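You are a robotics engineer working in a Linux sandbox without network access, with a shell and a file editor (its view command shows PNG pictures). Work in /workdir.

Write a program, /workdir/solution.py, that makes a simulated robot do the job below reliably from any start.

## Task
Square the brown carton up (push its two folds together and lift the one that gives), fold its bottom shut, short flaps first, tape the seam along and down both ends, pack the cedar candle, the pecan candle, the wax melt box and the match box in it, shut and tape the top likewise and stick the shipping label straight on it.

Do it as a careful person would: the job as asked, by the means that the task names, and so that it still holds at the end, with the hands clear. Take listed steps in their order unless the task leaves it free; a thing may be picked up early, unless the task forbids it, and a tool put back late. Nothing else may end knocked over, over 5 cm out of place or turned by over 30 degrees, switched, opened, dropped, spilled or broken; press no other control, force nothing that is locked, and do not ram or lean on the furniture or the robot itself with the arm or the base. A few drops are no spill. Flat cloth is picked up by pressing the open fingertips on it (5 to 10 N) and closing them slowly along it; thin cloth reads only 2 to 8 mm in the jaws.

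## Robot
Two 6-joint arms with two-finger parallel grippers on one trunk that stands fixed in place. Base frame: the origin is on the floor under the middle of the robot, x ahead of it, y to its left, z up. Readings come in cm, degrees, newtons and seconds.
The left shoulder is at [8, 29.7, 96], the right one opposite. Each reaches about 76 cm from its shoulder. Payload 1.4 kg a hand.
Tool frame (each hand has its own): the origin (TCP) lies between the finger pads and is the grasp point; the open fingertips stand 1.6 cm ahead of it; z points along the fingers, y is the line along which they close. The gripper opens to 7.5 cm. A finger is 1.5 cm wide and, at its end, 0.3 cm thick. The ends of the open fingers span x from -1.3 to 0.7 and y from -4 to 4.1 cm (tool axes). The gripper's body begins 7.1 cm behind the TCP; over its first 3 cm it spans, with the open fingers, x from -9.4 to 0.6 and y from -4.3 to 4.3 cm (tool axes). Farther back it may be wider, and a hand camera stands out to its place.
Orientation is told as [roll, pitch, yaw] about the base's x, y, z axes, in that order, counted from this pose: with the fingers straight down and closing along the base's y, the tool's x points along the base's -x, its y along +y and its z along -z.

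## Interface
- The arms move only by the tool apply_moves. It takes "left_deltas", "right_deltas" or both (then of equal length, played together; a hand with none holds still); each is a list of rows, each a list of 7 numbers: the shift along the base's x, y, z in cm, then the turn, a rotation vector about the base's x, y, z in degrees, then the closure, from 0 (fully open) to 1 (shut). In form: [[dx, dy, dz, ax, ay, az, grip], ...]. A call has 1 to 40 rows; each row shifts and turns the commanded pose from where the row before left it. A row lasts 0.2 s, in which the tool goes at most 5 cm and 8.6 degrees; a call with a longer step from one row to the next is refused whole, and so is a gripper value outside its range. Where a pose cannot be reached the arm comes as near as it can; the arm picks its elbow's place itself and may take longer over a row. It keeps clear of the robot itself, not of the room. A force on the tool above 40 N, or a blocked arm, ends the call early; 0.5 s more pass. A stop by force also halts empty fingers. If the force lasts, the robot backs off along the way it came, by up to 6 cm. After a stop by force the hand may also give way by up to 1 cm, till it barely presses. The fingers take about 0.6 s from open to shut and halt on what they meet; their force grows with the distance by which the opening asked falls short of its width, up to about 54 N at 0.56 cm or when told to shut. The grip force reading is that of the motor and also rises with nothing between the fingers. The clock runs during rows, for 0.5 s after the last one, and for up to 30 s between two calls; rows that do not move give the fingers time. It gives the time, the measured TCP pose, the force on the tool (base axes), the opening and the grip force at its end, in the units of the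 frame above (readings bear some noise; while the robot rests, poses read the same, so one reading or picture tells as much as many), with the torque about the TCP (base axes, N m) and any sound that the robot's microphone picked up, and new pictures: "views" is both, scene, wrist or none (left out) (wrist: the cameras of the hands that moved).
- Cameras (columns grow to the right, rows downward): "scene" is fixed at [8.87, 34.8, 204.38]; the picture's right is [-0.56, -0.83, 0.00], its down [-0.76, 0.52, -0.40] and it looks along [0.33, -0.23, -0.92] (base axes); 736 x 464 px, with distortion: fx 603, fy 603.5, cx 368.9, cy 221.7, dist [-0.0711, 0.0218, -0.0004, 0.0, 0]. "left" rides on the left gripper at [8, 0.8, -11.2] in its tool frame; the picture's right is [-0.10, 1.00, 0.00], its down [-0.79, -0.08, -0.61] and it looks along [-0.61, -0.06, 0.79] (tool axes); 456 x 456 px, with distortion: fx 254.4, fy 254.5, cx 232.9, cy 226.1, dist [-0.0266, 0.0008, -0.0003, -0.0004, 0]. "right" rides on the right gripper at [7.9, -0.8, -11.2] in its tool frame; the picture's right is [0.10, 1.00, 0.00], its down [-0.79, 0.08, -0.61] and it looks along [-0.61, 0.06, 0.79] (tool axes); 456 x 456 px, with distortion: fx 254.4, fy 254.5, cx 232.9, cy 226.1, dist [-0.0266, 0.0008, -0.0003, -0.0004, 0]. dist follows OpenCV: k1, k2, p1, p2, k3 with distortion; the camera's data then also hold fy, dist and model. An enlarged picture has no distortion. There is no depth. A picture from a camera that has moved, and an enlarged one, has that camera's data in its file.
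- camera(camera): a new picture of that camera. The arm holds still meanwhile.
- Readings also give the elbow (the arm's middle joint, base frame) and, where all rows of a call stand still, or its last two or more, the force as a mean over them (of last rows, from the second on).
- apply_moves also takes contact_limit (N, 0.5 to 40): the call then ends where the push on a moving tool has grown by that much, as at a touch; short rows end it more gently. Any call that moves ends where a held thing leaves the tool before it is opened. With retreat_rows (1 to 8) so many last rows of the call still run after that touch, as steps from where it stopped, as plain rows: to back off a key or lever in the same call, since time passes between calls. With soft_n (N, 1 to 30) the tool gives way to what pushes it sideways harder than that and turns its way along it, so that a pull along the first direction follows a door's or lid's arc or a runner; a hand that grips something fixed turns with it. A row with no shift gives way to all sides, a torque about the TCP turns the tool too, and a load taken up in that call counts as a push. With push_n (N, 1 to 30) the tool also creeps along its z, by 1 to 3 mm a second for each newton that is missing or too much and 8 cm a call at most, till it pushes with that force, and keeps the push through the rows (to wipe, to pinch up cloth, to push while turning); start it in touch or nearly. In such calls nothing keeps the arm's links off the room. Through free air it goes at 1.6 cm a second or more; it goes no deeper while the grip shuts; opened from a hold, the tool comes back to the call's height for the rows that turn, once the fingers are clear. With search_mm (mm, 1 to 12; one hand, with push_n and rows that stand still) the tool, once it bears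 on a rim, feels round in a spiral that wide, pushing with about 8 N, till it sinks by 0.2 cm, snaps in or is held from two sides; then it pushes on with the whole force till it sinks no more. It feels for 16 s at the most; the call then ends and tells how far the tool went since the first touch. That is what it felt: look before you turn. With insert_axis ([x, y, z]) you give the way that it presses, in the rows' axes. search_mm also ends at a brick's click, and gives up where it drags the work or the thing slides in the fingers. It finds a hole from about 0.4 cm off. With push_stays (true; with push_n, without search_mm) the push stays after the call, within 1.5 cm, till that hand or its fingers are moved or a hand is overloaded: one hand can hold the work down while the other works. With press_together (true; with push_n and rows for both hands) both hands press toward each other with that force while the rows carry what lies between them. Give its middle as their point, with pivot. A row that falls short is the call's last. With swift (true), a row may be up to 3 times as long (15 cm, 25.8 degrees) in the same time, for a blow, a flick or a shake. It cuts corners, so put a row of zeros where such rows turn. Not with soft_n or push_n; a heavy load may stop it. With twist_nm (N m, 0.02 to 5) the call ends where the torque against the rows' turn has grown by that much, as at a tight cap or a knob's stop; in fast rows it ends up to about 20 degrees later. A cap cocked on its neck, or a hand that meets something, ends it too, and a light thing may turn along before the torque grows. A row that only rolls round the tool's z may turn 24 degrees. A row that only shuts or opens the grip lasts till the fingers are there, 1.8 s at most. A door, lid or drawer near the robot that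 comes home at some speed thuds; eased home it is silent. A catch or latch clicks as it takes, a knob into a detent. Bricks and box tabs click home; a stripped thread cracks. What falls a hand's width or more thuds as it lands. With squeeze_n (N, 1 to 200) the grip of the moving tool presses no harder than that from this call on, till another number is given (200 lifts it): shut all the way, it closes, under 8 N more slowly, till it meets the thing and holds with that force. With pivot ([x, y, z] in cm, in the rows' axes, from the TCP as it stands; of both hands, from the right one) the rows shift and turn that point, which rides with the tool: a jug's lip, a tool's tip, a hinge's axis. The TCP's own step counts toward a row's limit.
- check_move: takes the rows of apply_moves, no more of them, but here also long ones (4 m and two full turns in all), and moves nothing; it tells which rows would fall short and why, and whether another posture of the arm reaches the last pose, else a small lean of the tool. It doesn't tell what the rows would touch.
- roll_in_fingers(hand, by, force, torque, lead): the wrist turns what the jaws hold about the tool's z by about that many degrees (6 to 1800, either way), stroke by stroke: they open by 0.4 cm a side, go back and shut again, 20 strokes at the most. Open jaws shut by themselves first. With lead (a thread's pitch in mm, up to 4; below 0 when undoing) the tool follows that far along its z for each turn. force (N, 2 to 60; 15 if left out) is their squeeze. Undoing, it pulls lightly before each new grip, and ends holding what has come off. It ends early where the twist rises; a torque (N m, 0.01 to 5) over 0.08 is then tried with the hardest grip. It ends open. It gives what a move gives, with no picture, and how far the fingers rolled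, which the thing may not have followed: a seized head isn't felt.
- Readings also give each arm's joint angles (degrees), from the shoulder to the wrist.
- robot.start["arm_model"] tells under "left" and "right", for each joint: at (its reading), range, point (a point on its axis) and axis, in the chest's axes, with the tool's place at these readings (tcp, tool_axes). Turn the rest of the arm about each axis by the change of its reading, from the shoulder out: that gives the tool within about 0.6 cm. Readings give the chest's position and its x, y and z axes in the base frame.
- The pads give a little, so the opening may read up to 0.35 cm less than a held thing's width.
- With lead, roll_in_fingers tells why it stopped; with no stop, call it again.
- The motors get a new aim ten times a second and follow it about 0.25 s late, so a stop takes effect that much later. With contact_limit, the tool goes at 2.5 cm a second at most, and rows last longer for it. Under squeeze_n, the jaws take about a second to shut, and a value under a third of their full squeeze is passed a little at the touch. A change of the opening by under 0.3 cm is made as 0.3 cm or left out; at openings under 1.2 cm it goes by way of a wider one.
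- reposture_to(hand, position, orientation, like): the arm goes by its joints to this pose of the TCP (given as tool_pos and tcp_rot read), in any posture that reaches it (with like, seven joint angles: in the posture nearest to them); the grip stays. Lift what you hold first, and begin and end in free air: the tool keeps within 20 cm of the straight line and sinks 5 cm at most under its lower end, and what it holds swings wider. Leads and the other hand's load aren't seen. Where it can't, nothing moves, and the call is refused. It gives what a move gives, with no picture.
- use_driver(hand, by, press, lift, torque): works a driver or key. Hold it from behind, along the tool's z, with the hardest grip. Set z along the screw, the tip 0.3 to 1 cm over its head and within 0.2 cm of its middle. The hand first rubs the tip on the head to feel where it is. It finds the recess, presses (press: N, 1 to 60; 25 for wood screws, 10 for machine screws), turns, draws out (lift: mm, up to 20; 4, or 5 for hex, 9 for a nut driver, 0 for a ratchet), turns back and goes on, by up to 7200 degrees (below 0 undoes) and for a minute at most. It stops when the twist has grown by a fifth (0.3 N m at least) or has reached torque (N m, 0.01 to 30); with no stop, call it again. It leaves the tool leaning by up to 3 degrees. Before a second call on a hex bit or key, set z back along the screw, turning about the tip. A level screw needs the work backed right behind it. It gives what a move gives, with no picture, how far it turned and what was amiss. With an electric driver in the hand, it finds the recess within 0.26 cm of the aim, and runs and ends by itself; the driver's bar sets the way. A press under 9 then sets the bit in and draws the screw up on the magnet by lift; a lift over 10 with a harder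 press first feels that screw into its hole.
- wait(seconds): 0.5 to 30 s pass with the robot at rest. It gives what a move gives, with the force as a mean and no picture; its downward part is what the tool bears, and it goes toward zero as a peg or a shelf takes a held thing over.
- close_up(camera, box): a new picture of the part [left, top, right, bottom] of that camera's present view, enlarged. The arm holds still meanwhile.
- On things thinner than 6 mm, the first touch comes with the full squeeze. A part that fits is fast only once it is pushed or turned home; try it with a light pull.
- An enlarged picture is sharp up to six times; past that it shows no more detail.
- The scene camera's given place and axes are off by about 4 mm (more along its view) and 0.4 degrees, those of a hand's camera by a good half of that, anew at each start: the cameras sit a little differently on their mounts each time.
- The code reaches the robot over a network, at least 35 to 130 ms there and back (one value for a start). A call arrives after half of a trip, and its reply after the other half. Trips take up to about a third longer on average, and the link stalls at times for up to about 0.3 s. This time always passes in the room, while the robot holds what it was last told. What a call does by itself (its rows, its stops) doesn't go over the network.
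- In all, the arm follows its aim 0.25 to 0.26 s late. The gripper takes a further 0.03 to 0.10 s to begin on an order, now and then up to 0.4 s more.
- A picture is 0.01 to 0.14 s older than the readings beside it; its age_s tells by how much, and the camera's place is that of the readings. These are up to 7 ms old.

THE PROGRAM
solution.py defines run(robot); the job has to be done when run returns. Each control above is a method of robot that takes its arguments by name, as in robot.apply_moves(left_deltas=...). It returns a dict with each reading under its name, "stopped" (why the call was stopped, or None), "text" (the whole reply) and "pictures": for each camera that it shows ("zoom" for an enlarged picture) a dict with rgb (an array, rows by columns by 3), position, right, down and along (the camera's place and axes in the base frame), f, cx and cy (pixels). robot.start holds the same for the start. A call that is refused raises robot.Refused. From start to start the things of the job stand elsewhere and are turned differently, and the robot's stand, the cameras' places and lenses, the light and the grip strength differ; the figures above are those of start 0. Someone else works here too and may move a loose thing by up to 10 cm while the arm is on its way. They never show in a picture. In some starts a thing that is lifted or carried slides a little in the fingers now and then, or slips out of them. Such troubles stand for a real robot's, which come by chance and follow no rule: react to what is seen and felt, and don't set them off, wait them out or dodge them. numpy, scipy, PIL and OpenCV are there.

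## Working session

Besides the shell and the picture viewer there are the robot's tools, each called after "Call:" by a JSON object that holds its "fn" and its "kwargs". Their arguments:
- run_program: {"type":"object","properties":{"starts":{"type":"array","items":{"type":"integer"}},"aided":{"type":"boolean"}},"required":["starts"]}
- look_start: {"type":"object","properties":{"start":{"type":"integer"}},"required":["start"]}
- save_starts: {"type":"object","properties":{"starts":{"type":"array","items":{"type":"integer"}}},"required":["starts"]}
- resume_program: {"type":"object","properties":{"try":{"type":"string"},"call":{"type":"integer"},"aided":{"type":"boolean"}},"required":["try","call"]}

Start 0 reads:
t: 0.0
left_tool_pos: [29.72, 26.08, 97.59]
left_tcp_rot: [0.4, 0.0, 0.0]
left_wrist_force: [-0.5, 0.3, 0.7]
left_wrist_torque: [-0.05, -0.03, -0.07]
left_finger_gap: 7.5
left_finger_force: 0.0
left_joint angles: [8.2, 2.6, 0.0, 102.9, 74.5, 90.4, 8.2]
left_elbow: [9.2, 29.49, 122.4]
right_tool_pos: [27.04, -2.74, 97.68]
right_tcp_rot: [0.7, 0.1, 0.3]
right_wrist_force: [-0.4, 0.5, -0.4]
right_wrist_torque: [0.0, -0.03, 0.01]
right_finger_gap: 7.5
right_finger_force: 0.1
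right_joint angles: [46.7, 22.1, 0.0, 78.9, 78.6, 89.4, 46.4]
right_elbow: [14.21, -21.32, 120.52]
chest position: [0.01, -0.02, 95.99]
chest axes: [[1.0, -0.0002, 0.0], [0.0002, 1.0, 0.0], [0.0, 0.0, 1.0]]
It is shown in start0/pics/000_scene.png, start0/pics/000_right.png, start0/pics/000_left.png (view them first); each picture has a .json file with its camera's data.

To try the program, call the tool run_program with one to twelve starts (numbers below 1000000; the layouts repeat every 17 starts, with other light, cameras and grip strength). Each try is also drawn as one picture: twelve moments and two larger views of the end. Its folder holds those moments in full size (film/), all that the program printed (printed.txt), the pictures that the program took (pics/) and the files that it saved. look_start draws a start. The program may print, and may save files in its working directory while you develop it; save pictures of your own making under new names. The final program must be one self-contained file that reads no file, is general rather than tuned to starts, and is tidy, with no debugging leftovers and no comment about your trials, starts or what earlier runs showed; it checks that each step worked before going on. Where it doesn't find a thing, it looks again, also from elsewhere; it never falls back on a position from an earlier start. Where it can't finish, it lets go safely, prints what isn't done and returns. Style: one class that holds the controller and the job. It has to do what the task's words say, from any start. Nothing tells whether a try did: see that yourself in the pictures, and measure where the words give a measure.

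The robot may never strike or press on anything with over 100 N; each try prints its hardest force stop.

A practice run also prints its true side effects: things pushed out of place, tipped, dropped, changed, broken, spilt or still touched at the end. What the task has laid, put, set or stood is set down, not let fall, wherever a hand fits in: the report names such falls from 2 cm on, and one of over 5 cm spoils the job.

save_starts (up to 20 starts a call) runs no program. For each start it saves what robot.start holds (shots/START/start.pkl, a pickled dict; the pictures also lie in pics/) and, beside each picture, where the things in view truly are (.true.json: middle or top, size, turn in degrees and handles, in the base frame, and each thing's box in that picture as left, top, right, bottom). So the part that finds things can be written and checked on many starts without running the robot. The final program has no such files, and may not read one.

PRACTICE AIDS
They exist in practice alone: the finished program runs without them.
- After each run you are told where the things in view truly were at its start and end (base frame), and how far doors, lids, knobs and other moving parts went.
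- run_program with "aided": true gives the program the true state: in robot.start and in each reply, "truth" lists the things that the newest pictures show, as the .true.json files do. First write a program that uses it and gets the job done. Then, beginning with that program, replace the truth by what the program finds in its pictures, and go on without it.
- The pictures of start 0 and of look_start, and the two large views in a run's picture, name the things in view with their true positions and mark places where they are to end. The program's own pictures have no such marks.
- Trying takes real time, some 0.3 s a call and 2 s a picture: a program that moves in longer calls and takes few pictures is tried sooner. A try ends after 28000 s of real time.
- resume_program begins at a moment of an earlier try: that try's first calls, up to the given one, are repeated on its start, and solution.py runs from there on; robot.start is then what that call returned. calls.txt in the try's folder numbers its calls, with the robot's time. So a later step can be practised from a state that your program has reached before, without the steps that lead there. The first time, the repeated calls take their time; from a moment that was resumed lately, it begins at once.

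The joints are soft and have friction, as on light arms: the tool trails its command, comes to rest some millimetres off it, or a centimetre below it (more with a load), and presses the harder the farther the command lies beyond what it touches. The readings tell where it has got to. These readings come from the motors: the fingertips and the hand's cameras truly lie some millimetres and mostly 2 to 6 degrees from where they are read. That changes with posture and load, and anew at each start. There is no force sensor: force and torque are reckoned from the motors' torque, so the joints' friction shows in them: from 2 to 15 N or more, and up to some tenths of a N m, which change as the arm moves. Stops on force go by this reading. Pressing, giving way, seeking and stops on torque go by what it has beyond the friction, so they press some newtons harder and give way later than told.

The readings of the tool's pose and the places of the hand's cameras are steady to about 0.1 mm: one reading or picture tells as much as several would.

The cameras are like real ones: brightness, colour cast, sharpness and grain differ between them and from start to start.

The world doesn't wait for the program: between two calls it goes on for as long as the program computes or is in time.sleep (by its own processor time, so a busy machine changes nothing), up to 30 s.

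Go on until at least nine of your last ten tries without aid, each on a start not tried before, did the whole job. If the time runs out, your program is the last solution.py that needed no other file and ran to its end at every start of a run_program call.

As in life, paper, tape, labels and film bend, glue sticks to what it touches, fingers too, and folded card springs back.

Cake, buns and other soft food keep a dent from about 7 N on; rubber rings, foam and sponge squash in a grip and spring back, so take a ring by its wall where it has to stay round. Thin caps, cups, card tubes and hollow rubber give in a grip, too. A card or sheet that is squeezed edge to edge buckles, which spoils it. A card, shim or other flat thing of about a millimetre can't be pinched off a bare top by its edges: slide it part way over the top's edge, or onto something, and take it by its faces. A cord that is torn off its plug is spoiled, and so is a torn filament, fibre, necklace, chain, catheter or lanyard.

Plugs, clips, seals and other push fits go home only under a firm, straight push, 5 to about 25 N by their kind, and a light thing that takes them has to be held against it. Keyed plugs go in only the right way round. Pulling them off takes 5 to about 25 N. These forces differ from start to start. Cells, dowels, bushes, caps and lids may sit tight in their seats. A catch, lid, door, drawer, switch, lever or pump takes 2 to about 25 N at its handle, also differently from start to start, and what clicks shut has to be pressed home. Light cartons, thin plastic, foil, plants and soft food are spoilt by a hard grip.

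```bash
cd /workdir; ls -laR . | head -50; cat start0/pics/*.json; nproc; free -g; python3 -V
```

```text
.:
total 16
drwxr-xr-x  4 agent agent 4096 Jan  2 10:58 .
drwxr-xr-x 22 root  root  4096 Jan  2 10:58 ..
drwxr-xr-x  2 agent agent 4096 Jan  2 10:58 pics
drwxr-xr-x  3 agent agent 4096 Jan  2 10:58 start0

./pics:
total 8
drwxr-xr-x 2 agent agent 4096 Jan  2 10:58 .
drwxr-xr-x 4 agent agent 4096 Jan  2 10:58 ..

./start0:
total 12
drwxr-xr-x 3 agent agent 4096 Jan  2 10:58 .
drwxr-xr-x 4 agent agent 4096 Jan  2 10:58 ..
drwxr-xr-x 2 agent agent 4096 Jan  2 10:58 pics

./start0/pics:
total 1196
drwxr-xr-x 2 agent agent   4096 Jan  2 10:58 .
drwxr-xr-x 3 agent agent   4096 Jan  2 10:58 ..
-rw-r--r-- 1 agent agent    276 Jan  1  1970 000_left.json
-rw-r--r-- 1 agent agent 311312 Jan  1  1970 000_left.png
-rw-r--r-- 1 agent agent    276 Jan  1  1970 000_right.json
-rw-r--r-- 1 agent agent 305962 Jan  1  1970 000_right.png
-rw-r--r-- 1 agent agent    271 Jan  1  1970 000_scene.json
-rw-r--r-- 1 agent agent 578581 Jan  1  1970 000_scene.png
{"position": [21.72, 26.76, 108.75], "right": [0.0981, 0.9952, 0.0071], "down": [0.7873, -0.082, 0.6111], "along": [0.6088, -0.0543, -0.7916], "f": 254.4, "cx": 232.9, "cy": 226.1, "fy": 254.5, "dist": [-0.0266, 0.0008, -0.0003, -0.0004, 0], "model": "radial", "age_s": 0.103}{"position": [19.11, -3.57, 108.97], "right": [-0.1021, 0.9947, 0.0128], "down": [0.7886, 0.0731, 0.6105], "along": [0.6064, 0.0723, -0.7919], "f": 254.4, "cx": 232.9, "cy": 226.1, "fy": 254.5, "dist": [-0.0266, 0.0008, -0.0003, -0.0004, 0], "model": "radial", "age_s": 0.106}{"position": [8.87, 34.8, 204.38], "right": [-0.5635, -0.8261, 0.0], "down": [-0.7572, 0.5165, -0.3999], "along": [0.3304, -0.2253, -0.9166], "f": 603.0, "cx": 368.9, "cy": 221.7, "fy": 603.5,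 "dist": [-0.0711, 0.0218, -0.0004, 0.0, 0], "model": "radial", "age_s": 0.114}2
               total        used        free      shared  buff/cache   available
Mem:               3           0           3           0           0           3
Swap:              0           0           0
Python 3.13.15
```

View /workdir/start0/pics/000_scene.png

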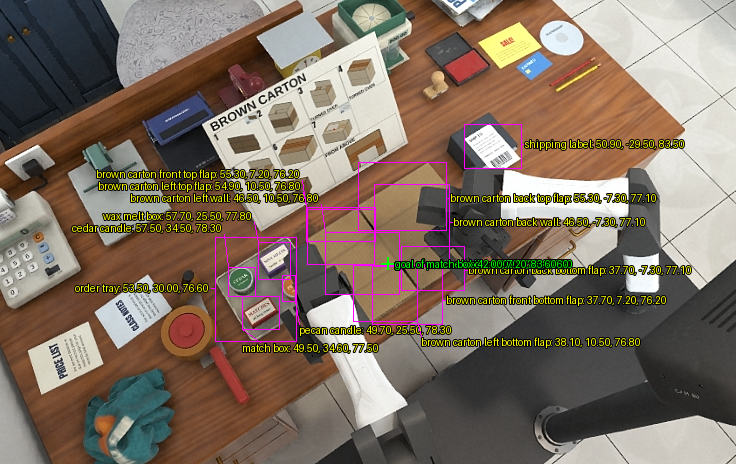

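View /workdir/start0/pics/000_right.png

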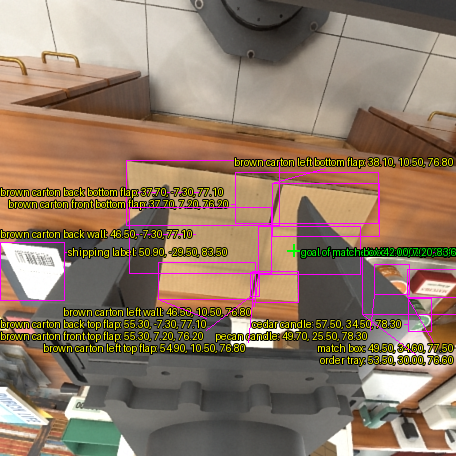

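View /workdir/start0/pics/000_left.png

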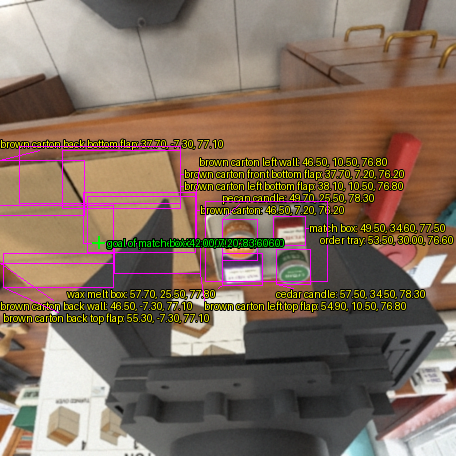

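Call:
{"fn": "save_starts", "kwargs": {"starts": [0,1,2,3,4,5,6,7,8,9,10,11,12,13,14,15,16]}}

```text
shots/0: start.pkl, pics/000_scene.true.json, pics/000_right.true.json, pics/000_left.true.json
shots/1: start.pkl, pics/000_scene.true.json, pics/000_right.true.json, pics/000_left.true.json
shots/2: start.pkl, pics/000_scene.true.json, pics/000_right.true.json, pics/000_left.true.json
shots/3: start.pkl, pics/000_scene.true.json, pics/000_right.true.json, pics/000_left.true.json
shots/4: start.pkl, pics/000_scene.true.json, pics/000_right.true.json, pics/000_left.true.json
shots/5: start.pkl, pics/000_scene.true.json, pics/000_right.true.json, pics/000_left.true.json
shots/6: start.pkl, pics/000_scene.true.json, pics/000_right.true.json, pics/000_left.true.json
shots/7: start.pkl, pics/000_scene.true.json, pics/000_right.true.json, pics/000_left.true.json
shots/8: start.pkl, pics/000_scene.true.json, pics/000_right.true.json, pics/000_left.true.json
shots/9: start.pkl, pics/000_scene.true.json, pics/000_right.true.json, pics/000_left.true.json
shots/10: start.pkl, pics/000_scene.true.json, pics/000_right.true.json, pics/000_left.true.json
shots/11: start.pkl, pics/000_scene.true.json, pics/000_right.true.json, pics/000_left.true.json
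shots/12: start.pkl, pics/000_scene.true.json, pics/000_right.true.json, pics/000_left.true.json
shots/13: start.pkl, pics/000_scene.true.json, pics/000_right.true.json, pics/000_left.true.json
shots/14: start.pkl, pics/000_scene.true.json, pics/000_right.true.json, pics/000_left.true.json
shots/15: start.pkl, pics/000_scene.true.json, pics/000_right.true.json, pics/000_left.true.json
shots/16: start.pkl, pics/000_scene.true.json, pics/000_right.true.json, pics/000_left.true.json
```

```bash
cd /workdir; ls -R shots | head -40; cat shots/0/pics/*scene*.true.json
```

```text
shots:
0
1
10
11
12
13
14
15
16
2
3
4
5
6
7
8
9

shots/0:
pics
start.pkl

shots/0/pics:
000_left.json
000_left.png
000_left.true.json
000_right.json
000_right.png
000_right.true.json
000_scene.json
000_scene.png
000_scene.true.json

shots/1:
pics
start.pkl

shots/1/pics:
000_left.json
{"time_s": 0.0, "things": [{"name": "brown carton", "centre": [46.5, 7.2, 76.2], "size": [21.0, 10.1, 0.4], "yaw": -90.0, "tilt": 0, "foot_top_z": [76.0, 76.3]}, {"name": "cedar candle", "centre": [57.5, 34.5, 78.3], "size": [5.4, 5.4, 3.8], "yaw": -90.0, "tilt": 0, "foot_top_z": [76.4, 80.2], "box": [228, 267, 255, 296]}, {"name": "brown carton inside", "top": [42.0, 7.2, 83.6], "size": [19.8, 13.3], "yaw": -90.0}, {"name": "pecan candle", "centre": [49.7, 25.5, 78.3], "size": [5.4, 5.4, 3.8], "yaw": -90.0, "tilt": 0, "foot_top_z": [76.4, 80.2], "box": [282, 275, 295, 301]}, {"name": "wax melt box", "centre": [57.7, 25.5, 77.8], "size": [7.0, 4.8, 2.8], "yaw": -90.0, "tilt": 0, "foot_top_z": [76.4, 79.2], "box": [258, 242, 290, 279]}, {"name": "match box", "centre": [49.5, 34.6, 77.5], "size": [6.6, 4.0, 2.2], "yaw": -90.0, "tilt": 0, "foot_top_z": [76.4, 78.6], "box": [242, 296, 279, 329]}, {"name": "shipping label",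 "centre": [50.9, -29.5, 83.5], "size": [7.6, 11.4, 0.0], "yaw": -90.0, "tilt": 0, "foot_top_z": [83.4, 83.6], "box": [464, 124, 521, 168]}, {"name": "brown carton back bottom flap", "centre": [37.7, -7.3, 77.1], "handles": [[34.9, -10.7, 77.1]], "moves": "turns", "axis": [0.0, -1.0, 0.0], "pivot": [41.4, -7.3, 77.1], "now": 0.0, "shut_open": [90.0, 0.0], "box": [401, 246, 464, 290]}, {"name": "brown carton front bottom flap", "centre": [37.7, 7.2, 76.2], "handles": [[34.9, 10.6, 76.2]], "moves": "turns", "axis": [0.0, 1.0, 0.0], "pivot": [41.4, 7.2, 76.2], "now": 0.0, "shut_open": [90.0, 0.0], "box": [372, 265, 442, 324]}, {"name": "brown carton left bottom flap", "centre": [38.1, 10.5, 76.8], "handles": [[35.3, 8.1, 76.9]], "moves": "turns", "axis": [0.0, -1.0, 0.03], "pivot": [41.8, 10.5, 76.8], "now": 0.0, "shut_open": [90.0, 0.0], "box": [353, 265, 417, 321]}, {"name": "brown carton back wall", "centre": [46.5, -7.3, 77.1], "moves": "turns", "axis": [-1.0, 0.0, 0.0], "pivot": [46.5, -17.8, 76.9], "now": 178.0, "shut_open": [90.0, 0.0], "box": [374, 184, 449, 266]}, {"name": "brown carton left wall", "centre": [46.5, 10.5, 76.8], "moves": "turns", "axis": [-1.0, 0.0, 0.0], "pivot": [46.5, 3.2, 76.9], "now": 2.0, "shut_open": [90.0, 0.0], "box": [325, 232, 399, 294]}, {"name": "order tray", "centre": [53.5, 30.0, 76.6], "size": [19.0, 17.0, 1.2], "yaw": -90.0, "tilt": 0, "foot_top_z": [76.0, 77.2], "box": [215, 237, 296, 341]}, {"name": "brown carton back top flap", "centre": [55.3, -7.3, 77.1], "handles": [[58.1, -7.3, 77.1]], "moves": "turns", "axis": [0.0, 1.0, 0.0], "pivot": [51.6, -7.3, 77.1], "now": 0.0, "shut_open": [90.0, 0.0], "box": [358, 162, 446, 230]}, {"name": "brown carton left top flap", "centre": [54.9, 10.5, 76.8], "handles": [[57.7, 10.4, 76.8]], "moves":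 "turns", "axis": [0.0, 1.0, -0.03], "pivot": [51.2, 10.5, 76.8], "now": 0.0, "shut_open": [90.0, 0.0], "box": [307, 209, 374, 264]}, {"name": "brown carton front top flap", "centre": [55.3, 7.2, 76.2], "handles": [[58.1, 7.2, 76.2]], "moves": "turns", "axis": [0.0, -1.0, 0.0], "pivot": [51.6, 7.2, 76.2], "now": 0.0, "shut_open": [90.0, 0.0], "box": [306, 207, 375, 241]}]}
```

```bash
cd /workdir; ls; python3 -c "
import pickle,json
d=pickle.load(open('shots/0/start.pkl','rb'))
for k,v in d.items():
    if k=='pictures':
        for c,p in v.items(): print(c,{kk:(vv.shape if hasattr(vv,'shape') and vv.size>10 else vv) for kk,vv in p.items()})
    else: print(k,':',v)
"
```

```text
pics
shots
start0
stopped : None
text : t: 0.0
left_tool_pos: [29.72, 26.08, 97.59]
left_tcp_rot: [0.4, 0.0, 0.0]
left_wrist_force: [-0.5, 0.3, 0.7]
left_wrist_torque: [-0.05, -0.03, -0.07]
left_finger_gap: 7.5
left_finger_force: 0.0
left_joint angles: [8.2, 2.6, 0.0, 102.9, 74.5, 90.4, 8.2]
left_elbow: [9.2, 29.49, 122.4]
right_tool_pos: [27.04, -2.74, 97.68]
right_tcp_rot: [0.7, 0.1, 0.3]
right_wrist_force: [-0.4, 0.5, -0.4]
right_wrist_torque: [0.0, -0.03, 0.01]
right_finger_gap: 7.5
right_finger_force: 0.1
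right_joint angles: [46.7, 22.1, 0.0, 78.9, 78.6, 89.4, 46.4]
right_elbow: [14.21, -21.32, 120.52]
chest position: [0.01, -0.02, 95.99]
chest axes: [[1.0, -0.0002, 0.0], [0.0002, 1.0, 0.0], [0.0, 0.0, 1.0]]
t : 0.0
left_tool_pos : [29.72, 26.08, 97.59]
left_tcp_rot : [0.4, 0.0, 0.0]
left_wrist_force : [-0.5, 0.3, 0.7]
left_wrist_torque : [-0.05, -0.03, -0.07]
left_finger_gap : 7.5
left_finger_force : 0.0
left_joint angles : [8.2, 2.6, 0.0, 102.9, 74.5, 90.4, 8.2]
left_elbow : [9.2, 29.49, 122.4]
right_tool_pos : [27.04, -2.74, 97.68]
right_tcp_rot : [0.7, 0.1, 0.3]
right_wrist_force : [-0.4, 0.5, -0.4]
right_wrist_torque : [0.0, -0.03, 0.01]
right_finger_gap : 7.5
right_finger_force : 0.1
right_joint angles : [46.7, 22.1, 0.0, 78.9, 78.6, 89.4, 46.4]
right_elbow : [14.21, -21.32, 120.52]
chest position : [0.01, -0.02, 95.99]
chest axes : [[1.0, -0.0002, 0.0], [0.0002, 1.0, 0.0], [0.0, 0.0, 1.0]]
scene {'position': array([  8.87,  34.8 , 204.38]), 'right': array([-0.5635, -0.8261,  0.    ]), 'down': array([-0.7572,  0.5165, -0.3999]), 'along': array([ 0.3304, -0.2253, -0.9166]), 'f': 603.0, 'cx': 368.9, 'cy': 221.7, 'fy': 603.5, 'dist': array([-0.0711,  0.0218, -0.0004,  0.    ,  0.    ]), 'model': 'radial', 'age_s': 0.114, 'rgb': (464, 736, 3)}
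right {'position': array([ 19.11,  -3.57, 108.97]), 'right': array([-0.1021,  0.9947,  0.0128]), 'down': array([0.7886, 0.0731, 0.6105]), 'along': array([ 0.6064,  0.0723, -0.7919]), 'f': 254.4, 'cx': 232.9, 'cy': 226.1, 'fy': 254.5, 'dist': array([-0.0266,  0.0008, -0.0003, -0.0004,  0.    ]), 'model': 'radial', 'age_s': 0.106, 'rgb': (456, 456, 3)}
left {'position': array([ 21.72,  26.76, 108.75]), 'right': array([0.0981, 0.9952, 0.0071]), 'down': array([ 0.7873, -0.082 ,  0.6111]), 'along': array([ 0.6088, -0.0543, -0.7916]), 'f': 254.4, 'cx': 232.9, 'cy': 226.1, 'fy': 254.5, 'dist': array([-0.0266,  0.0008, -0.0003, -0.0004,  0.    ]), 'model': 'radial', 'age_s': 0.103, 'rgb': (456, 456, 3)}
arm_model : {'left': {'at': [8.16, 2.61, 0.0, 102.89, 74.55, 90.42, 8.16], 'range': [[-148.0, 173.0], [-88.0, 118.0], [0.0, 0.0], [2.0, 175.0], [-88.0, 88.0], [2.0, 178.0], [-118.0, 118.0]], 'point': [[6.0, 30.0, -4.09], [7.98, 29.71, 0.0], [7.98, 29.71, 0.0], [9.17, 29.54, 26.37], [34.12, 25.96, 25.61], [38.03, 25.41, 18.21], [34.12, 25.99, 14.68]], 'axis': [[0.0, 0.0, -1.0], [0.142, 0.9899, 0.0], [0.0, 0.0, 0.0], [0.142, 0.9899, 0.0], [0.142, 0.9899, 0.0], [0.9899, -0.142, -0.0007], [-0.0004, -0.0074, 1.0]], 'slides': [False, False, False, False, False, False, False], 'tcp': [29.73, 26.09, 1.58], 'tool_axes': [[-1.0, 0.0001, -0.0004], [0.0001, 1.0, 0.0074], [0.0004, 0.0074, -1.0]]}, 'right': {'at': [46.69, 22.06, 0.0, 78.93, 78.57, 89.41, 46.43], 'range': [[-148.0, 173.0], [-88.0, 118.0], [0.0, 0.0], [2.0, 175.0], [-88.0, 88.0], [2.0, 178.0], [-118.0, 118.0]], 'point': [[6.0, -30.0, -4.09], [7.37, -28.54, 0.0], [7.37, -28.54, 0.0], [14.17, -21.33, 24.47], [31.45, -2.99, 25.69], [34.2, -0.08, 18.32], [31.48, -2.91, 14.76]], 'axis': [[0.0, 0.0, 1.0], [-0.7277, 0.6859, 0.0], [0.0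, 0.0, 0.0], [-0.7277, 0.6859, 0.0], [-0.7277, 0.6859, 0.0], [-0.6859, -0.7277, -0.0076], [-0.0022, 0.0125, -0.9999]], 'slides': [False, False, False, False, False, False, False], 'tcp': [27.06, -2.77, 1.67], 'tool_axes': [[-1.0, -0.0047, 0.0022], [-0.0047, 0.9999, 0.0125], [-0.0022, 0.0125, -0.9999]]}}
```

View /workdir/shots/0/pics/000_scene.png

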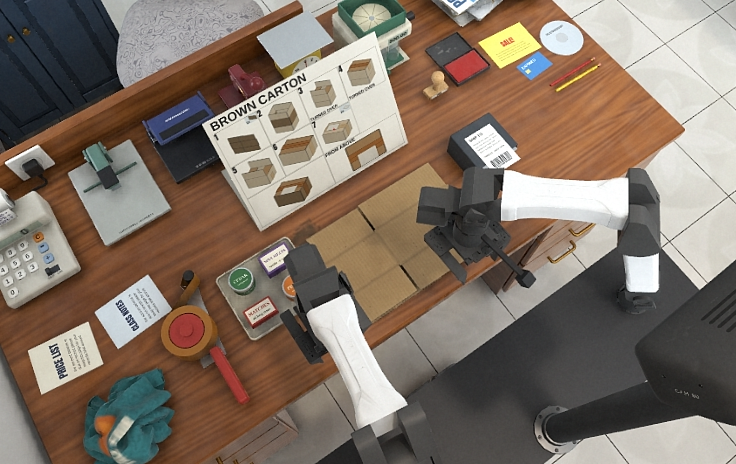

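```bash
cd /workdir; mkdir -p dev; python3 -c "
from PIL import Image
import numpy as np
ims=[Image.open(f'shots/{i}/pics/000_scene.png') for i in range(17)]
for k in range(0,17,6):
    W=Image.new('RGB',(736*2,464*3))
    for j,im in enumerate(ims[k:k+6]):
        W.paste(im,((j%2)*736,(j//2)*464))
    W.save(f'dev/m{k}.png')
im=ims[0]
im.crop((190,20,420,240)).resize((1150,1100),Image.LANCZOS).save('dev/board.png')
im.crop((130,220,330,420)).resize((1000,1000),Image.LANCZOS).save('dev/gun.png')
"
python3 - <<'E'
import json
for i in range(17):
    T={}
    for c in ['scene','left','right']:
        for t in json.load(open(f'/workdir/shots/{i}/pics/000_{c}.true.json'))['things']:
            T[t['name']]=t
    print('---',i)
    for n,t in T.items():
        if 'flap' in n or 'wall' in n: continue
        print('  ',n,t.get('centre',t.get('top')),t.get('size'),t.get('yaw'))
E
```

```text
--- 0
   brown carton [46.5, 7.2, 76.2] [21.0, 10.1, 0.4] -90.0
   cedar candle [57.5, 34.5, 78.3] [5.4, 5.4, 3.8] -90.0
   brown carton inside [42.0, 7.2, 83.6] [19.8, 13.3] -90.0
   pecan candle [49.7, 25.5, 78.3] [5.4, 5.4, 3.8] -90.0
   wax melt box [57.7, 25.5, 77.8] [7.0, 4.8, 2.8] -90.0
   match box [49.5, 34.6, 77.5] [6.6, 4.0, 2.2] -90.0
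   shipping label [50.9, -29.5, 83.5] [7.6, 11.4, 0.0] -90.0
   order tray [53.5, 30.0, 76.6] [19.0, 17.0, 1.2] -90.0
--- 1
   brown carton [36.5, 2.2, 76.2] [21.0, 10.1, 0.4] -90.0
   cedar candle [47.5, 29.5, 78.3] [5.4, 5.4, 3.8] -90.0
   brown carton inside [32.0, 2.2, 83.6] [19.8, 13.3] -90.0
   pecan candle [39.7, 20.5, 78.3] [5.4, 5.4, 3.8] -90.0
   wax melt box [47.7, 20.5, 77.8] [7.0, 4.8, 2.8] -90.0
   match box [39.5, 29.6, 77.5] [6.6, 4.0, 2.2] -90.0
   shipping label [40.9, -34.5, 83.5] [7.6, 11.4, 0.0] -90.0
   order tray [43.5, 25.0, 76.6] [19.0, 17.0, 1.2] -90.0
--- 2
   brown carton [52.1, 3.2, 76.2] [21.0, 10.1, 0.4] -102.0
   cedar candle [63.1, 30.2, 78.3] [5.4, 5.4, 3.8] -89.0
   brown carton inside [47.7, 4.1, 83.6] [19.8, 13.3] -102.0
   pecan candle [55.4, 21.1, 78.3] [5.4, 5.4, 3.8] -89.0
   wax melt box [63.4, 21.2, 77.8] [7.0, 4.8, 2.8] -89.0
   match box [55.1, 30.2, 77.5] [6.6, 4.0, 2.2] -89.0
   shipping label [54.4, -29.1, 83.5] [7.6, 11.4, 0.0] -95.0
   teal t-shirt [49.1, 63.9, 79.1] None None
   red tape gun [53.8, 44.3, 78.9] [30.7, 12.5, 5.8] 1.0
--- 3
   cedar candle [62.6, 40.3, 78.3] [5.4, 5.4, 3.8] -90.0
   brown carton inside [42.9, 11.1, 83.6] [19.8, 13.3] -95.0
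   pecan candle [54.7, 31.4, 78.3] [5.4, 5.4, 3.8] -90.0
   wax melt box [62.7, 31.3, 77.8] [7.0, 4.8, 2.8] -90.0
   match box [54.6, 40.5, 77.5] [6.6, 4.0, 2.2] -90.0
   shipping label [53.7, -23.6, 83.5] [7.6, 11.4, 0.0] -103.0
   label feeder [56.2, -24.1, 79.7] [12.0, 11.8, 7.5] -103.0
   teal t-shirt [49.1, 73.9, 79.1] None None
--- 4
   cedar candle [57.5, 39.5, 78.3] [5.4, 5.4, 3.8] -90.0
   brown carton inside [44.7, 12.0, 83.6] [19.8, 13.3] -99.0
   pecan candle [49.7, 30.5, 78.3] [5.4, 5.4, 3.8] -90.0
   wax melt box [57.7, 30.5, 77.8] [7.0, 4.8, 2.8] -90.0
   match box [49.5, 39.6, 77.5] [6.6, 4.0, 2.2] -90.0
   shipping label [48.6, -24.2, 83.5] [7.6, 11.4, 0.0] -85.0
   red tape gun [47.0, 54.2, 78.9] [30.7, 12.5, 5.8] 1.0
   label feeder [51.2, -24.0, 79.7] [12.0, 11.8, 7.5] -85.0
   teal t-shirt [44.1, 73.9, 79.1] None None
--- 5
   brown carton [46.2, 3.0, 76.2] [21.0, 10.1, 0.4] -92.0
   cedar candle [62.0, 29.4, 78.3] [5.4, 5.4, 3.8] -91.0
   brown carton inside [41.7, 3.2, 83.6] [19.8, 13.3] -92.0
   pecan candle [54.0, 20.6, 78.3] [5.4, 5.4, 3.8] -91.0
   wax melt box [62.0, 20.4, 77.8] [7.0, 4.8, 2.8] -91.0
   match box [54.0, 29.7, 77.5] [6.6, 4.0, 2.2] -91.0
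   shipping label [49.3, -35.9, 83.5] [7.6, 11.4, 0.0] -118.0
   teal t-shirt [49.1, 63.9, 79.1] None None
--- 6
   brown carton [37.3, 6.3, 76.2] [21.0, 10.1, 0.4] -87.0
   cedar candle [50.2, 34.3, 78.3] [5.4, 5.4, 3.8] -91.0
   brown carton inside [32.9, 6.0, 83.6] [19.8, 13.3] -87.0
   pecan candle [42.3, 25.4, 78.3] [5.4, 5.4, 3.8] -91.0
   wax melt box [50.3, 25.3, 77.8] [7.0, 4.8, 2.8] -91.0
   match box [42.2, 34.5, 77.5] [6.6, 4.0, 2.2] -91.0
   shipping label [45.6, -27.3, 83.5] [7.6, 11.4, 0.0] -60.0
   order tray [46.2, 29.8, 76.6] [19.0, 17.0, 1.2] -91.0
--- 7
   brown carton [38.0, 6.0, 76.2] [21.0, 10.1, 0.4] -72.0
   cedar candle [52.5, 34.5, 78.3] [5.4, 5.4, 3.8] -90.0
   brown carton inside [33.8, 4.7, 83.6] [19.8, 13.3] -72.0
   pecan candle [44.7, 25.5, 78.3] [5.4, 5.4, 3.8] -90.0
   wax melt box [52.7, 25.5, 77.8] [7.0, 4.8, 2.8] -90.0
   match box [44.5, 34.6, 77.5] [6.6, 4.0, 2.2] -90.0
   shipping label [40.5, -33.5, 83.5] [7.6, 11.4, 0.0] -77.0
   teal t-shirt [39.1, 68.9, 79.1] None None
--- 8
   brown carton [39.0, -0.2, 76.2] [21.0, 10.1, 0.4] -97.0
   cedar candle [31.1, 27.8, 78.3] [5.4, 5.4, 3.8] -11.0
   brown carton inside [34.6, 0.3, 83.6] [19.8, 13.3] -97.0
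   pecan candle [38.5, 18.4, 78.3] [5.4, 5.4, 3.8] -11.0
   wax melt box [40.0, 26.3, 77.8] [7.0, 4.8, 2.8] -11.0
   match box [29.5, 19.9, 77.5] [6.6, 4.0, 2.2] -11.0
   shipping label [34.3, -35.1, 83.5] [7.6, 11.4, 0.0] -109.0
   label feeder [36.7, -36.0, 79.7] [12.0, 11.8, 7.5] -109.0
   order tray [34.8, 23.0, 76.6] [19.0, 17.0, 1.2] -11.0
   red tape gun [40.5, 42.6, 78.9] [30.7, 12.5, 5.8] 1.0
--- 9
   brown carton [36.5, 6.6, 76.2] [21.0, 10.1, 0.4] -102.0
   cedar candle [45.5, 34.4, 78.3] [5.4, 5.4, 3.8] -91.0
   brown carton inside [32.1, 7.5, 83.6] [19.8, 13.3] -102.0
   pecan candle [37.5, 25.6, 78.3] [5.4, 5.4, 3.8] -91.0
   wax melt box [45.5, 25.4, 77.8] [7.0, 4.8, 2.8] -91.0
   match box [37.5, 34.7, 77.5] [6.6, 4.0, 2.2] -91.0
   shipping label [39.3, -30.5, 83.5] [7.6, 11.4, 0.0] -116.0
   order tray [41.4, 30.0, 76.6] [19.0, 17.0, 1.2] -91.0
--- 10
   cedar candle [59.3, 21.6, 78.3] [5.4, 5.4, 3.8] 171.0
   brown carton inside [44.4, 3.2, 83.6] [19.8, 13.3] -86.0
   pecan candle [51.6, 30.6, 78.3] [5.4, 5.4, 3.8] 171.0
   wax melt box [50.4, 22.7, 77.8] [7.0, 4.8, 2.8] 171.0
   match box [60.7, 29.5, 77.5] [6.6, 4.0, 2.2] 171.0
   shipping label [50.9, -29.9, 83.5] [7.6, 11.4, 0.0] -87.0
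   order tray [55.5, 26.2, 76.6] [19.0, 17.0, 1.2] 171.0
   label feeder [53.5, -29.8, 79.7] [12.0, 11.8, 7.5] -87.0
   red tape gun [54.9, 45.6, 78.9] [30.7, 12.5, 5.8] 7.0
--- 11
   brown carton [39.1, 0.1, 76.2] [21.0, 10.1, 0.4] -81.0
   cedar candle [52.7, 29.9, 78.3] [5.4, 5.4, 3.8] -86.0
   brown carton inside [34.7, -0.6, 83.6] [19.8, 13.3] -81.0
   pecan candle [45.5, 20.4, 78.3] [5.4, 5.4, 3.8] -86.0
   wax melt box [53.5, 20.9, 77.8] [7.0, 4.8, 2.8] -86.0
   match box [44.7, 29.5, 77.5] [6.6, 4.0, 2.2] -86.0
   shipping label [41.3, -33.6, 83.5] [7.6, 11.4, 0.0] -62.0
   label feeder [43.6, -32.4, 79.7] [12.0, 11.8, 7.5] -62.0
   order tray [49.0, 25.1, 76.6] [19.0, 17.0, 1.2] -86.0
   red tape gun [45.7, 43.5, 78.9] [30.7, 12.5, 5.8] 0.0
--- 12
   brown carton [43.2, 10.8, 76.2] [21.0, 10.1, 0.4] -79.0
   cedar candle [50.2, 31.3, 78.3] [5.4, 5.4, 3.8] 163.0
   brown carton inside [38.8, 10.0, 83.6] [19.8, 13.3] -79.0
   pecan candle [43.7, 41.4, 78.3] [5.4, 5.4, 3.8] 163.0
   wax melt box [41.5, 33.7, 77.8] [7.0, 4.8, 2.8] 163.0
   match box [52.5, 39.0, 77.5] [6.6, 4.0, 2.2] 163.0
   shipping label [47.6, -23.4, 83.5] [7.6, 11.4, 0.0] -68.0
   order tray [47.0, 36.5, 76.6] [19.0, 17.0, 1.2] 163.0
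--- 13
   brown carton [38.5, 8.9, 76.2] [21.0, 10.1, 0.4] -81.0
   cedar candle [49.5, 41.8, 78.3] [5.4, 5.4, 3.8] -82.0
   brown carton inside [34.1, 8.2, 83.6] [19.8, 13.3] -81.0
   pecan candle [43.0, 31.8, 78.3] [5.4, 5.4, 3.8] -82.0
   wax melt box [51.0, 32.9, 77.8] [7.0, 4.8, 2.8] -82.0
   match box [41.6, 40.8, 77.5] [6.6, 4.0, 2.2] -82.0
   shipping label [44.9, -26.5, 83.5] [7.6, 11.4, 0.0] -75.0
   red tape gun [44.7, 55.5, 78.9] [30.7, 12.5, 5.8] -1.0
--- 14
   brown carton [37.9, 0.7, 76.2] [21.0, 10.1, 0.4] -86.0
   cedar candle [30.2, 20.3, 78.3] [5.4, 5.4, 3.8] 82.0
   brown carton inside [33.5, 0.4, 83.6] [19.8, 13.3] -86.0
   pecan candle [39.2, 28.1, 78.3] [5.4, 5.4, 3.8] 82.0
   wax melt box [31.3, 29.2, 77.8] [7.0, 4.8, 2.8] 82.0
   match box [38.1, 19.1, 77.5] [6.6, 4.0, 2.2] 82.0
   shipping label [34.1, -33.3, 83.5] [7.6, 11.4, 0.0] -94.0
   order tray [34.8, 24.2, 76.6] [19.0, 17.0, 1.2] 82.0
   red tape gun [38.8, 43.7, 78.9] [30.7, 12.5, 5.8] 4.0
--- 15
   brown carton [42.7, 1.0, 76.2] [21.0, 10.1, 0.4] -66.0
   cedar candle [41.2, 21.8, 78.3] [5.4, 5.4, 3.8] 88.0
   brown carton inside [38.6, -0.8, 83.6] [19.8, 13.3] -66.0
   pecan candle [49.2, 30.6, 78.3] [5.4, 5.4, 3.8] 88.0
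   wax melt box [41.2, 30.8, 77.8] [7.0, 4.8, 2.8] 88.0
   match box [49.2, 21.5, 77.5] [6.6, 4.0, 2.2] 88.0
   shipping label [46.9, -34.2, 83.5] [7.6, 11.4, 0.0] -81.0
   teal t-shirt [44.1, 63.9, 79.1] None None
--- 16
   brown carton [46.5, 17.2, 76.2] [21.0, 10.1, 0.4] -90.0
   cedar candle [57.5, 44.5, 78.3] [5.4, 5.4, 3.8] -90.0
   brown carton inside [42.0, 17.2, 83.6] [19.8, 13.3] -90.0
   pecan candle [49.7, 35.5, 78.3] [5.4, 5.4, 3.8] -90.0
   wax melt box [57.7, 35.5, 77.8] [7.0, 4.8, 2.8] -90.0
   match box [49.5, 44.6, 77.5] [6.6, 4.0, 2.2] -90.0
   shipping label [50.9, -19.5, 83.5] [7.6, 11.4, 0.0] -90.0
   order tray [53.5, 40.0, 76.6] [19.0, 17.0, 1.2] -90.0
```

View /workdir/dev/m0.png

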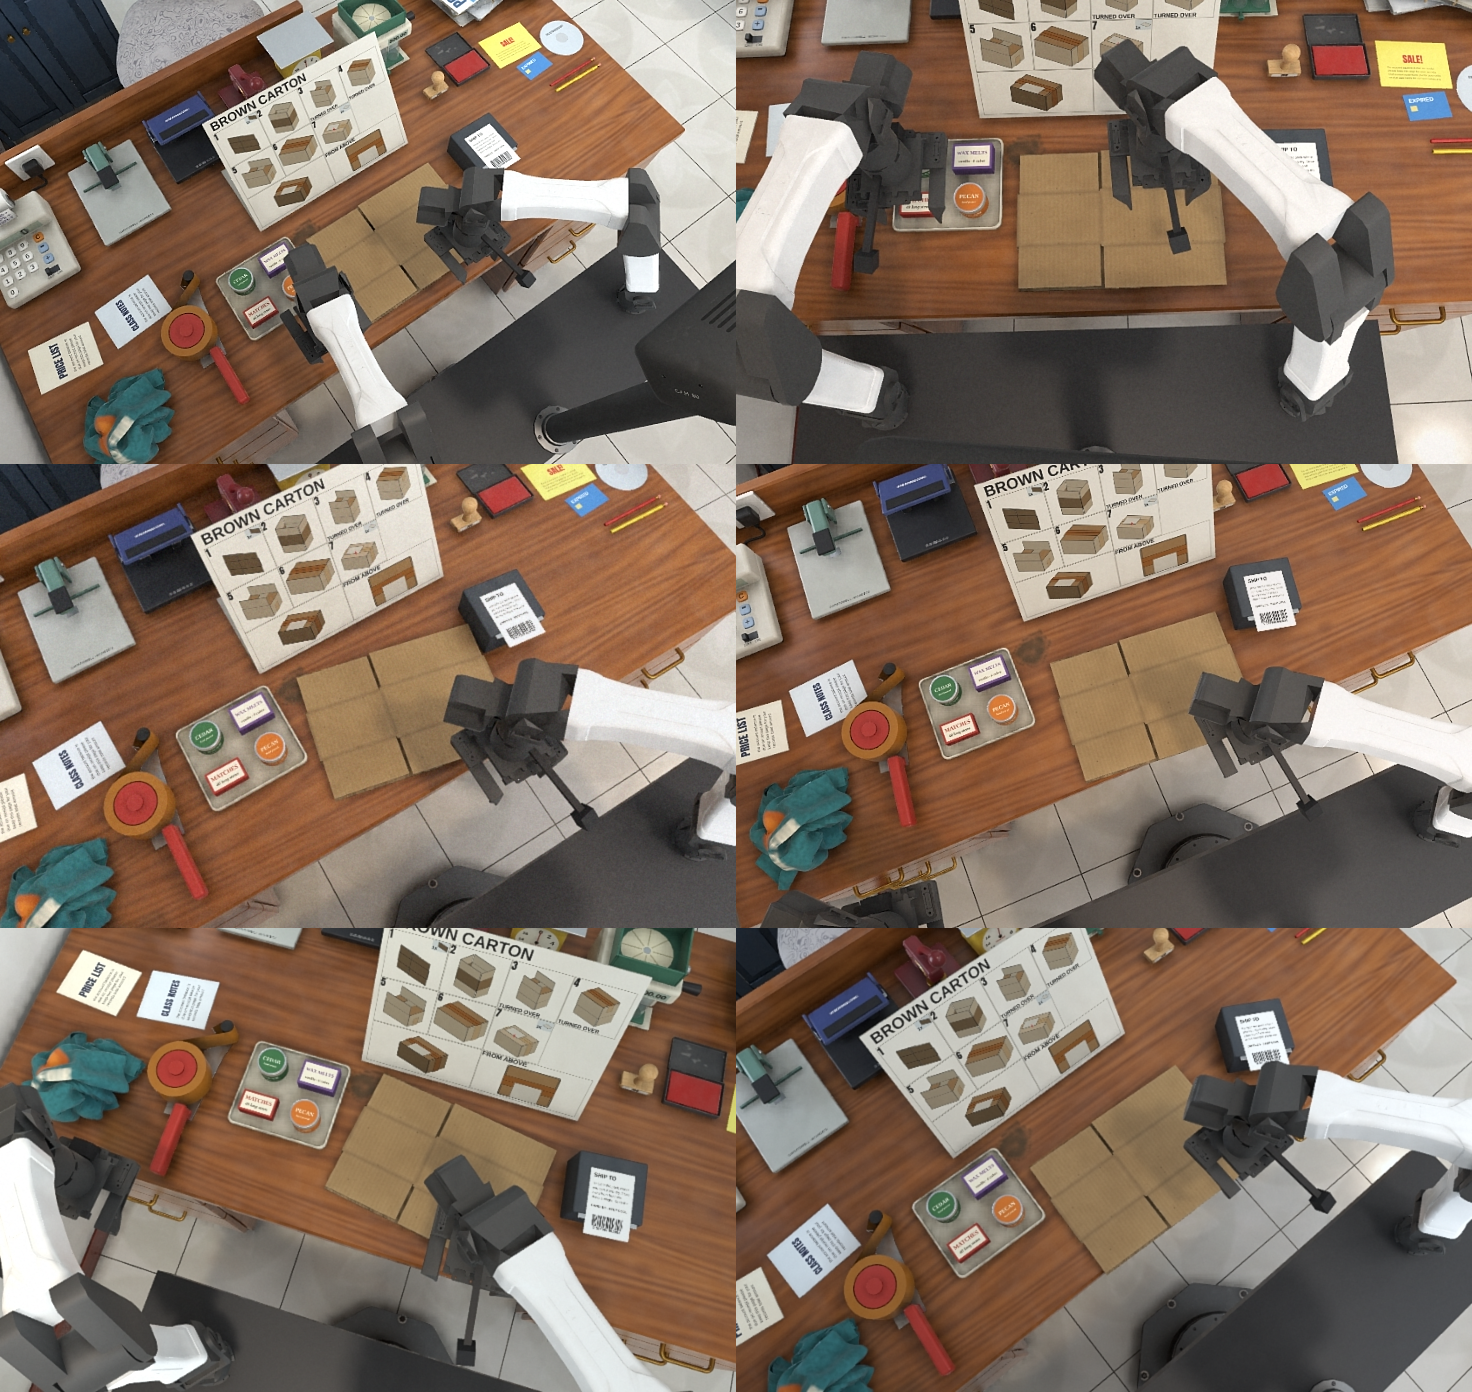

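View /workdir/dev/board.png

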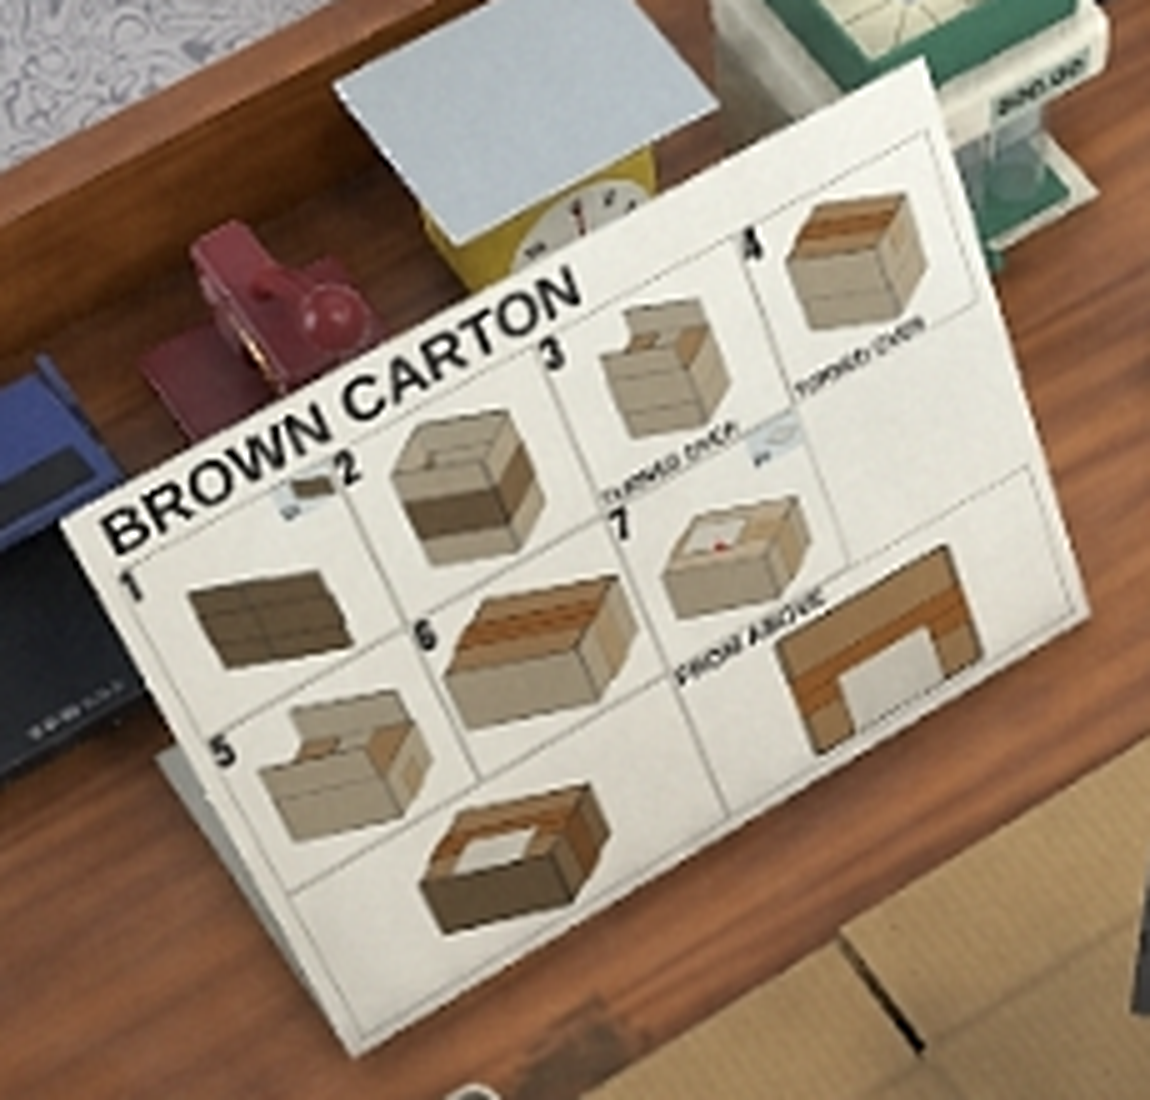

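```bash
cd /workdir; cat > solution.py <<'E'
import numpy as np, pickle
def run(robot):
    s=robot.start
    print(s.keys())
    for t in s.get('truth',[]): print(t)
    r=robot.apply_moves(left_deltas=[[-0.5,2,1,0,0,0,0]]*12,right_deltas=[[-0.5,-3,1,0,0,0,0]]*12,views='both')
    print(r['text'])
    print(r.keys())
    for box in ([200,20,420,235],[140,260,270,410],[430,100,540,185],[290,150,480,330],[205,225,325,345]):
        r=robot.close_up(camera='scene',box=box)
        print(r['text'], r['pictures']['zoom']['rgb'].shape)
    print({k:v for k,v in r['pictures']['zoom'].items() if k!='rgb'})
    for t in r.get('truth',[]): print(t)
E
```

```text
(no output)
```

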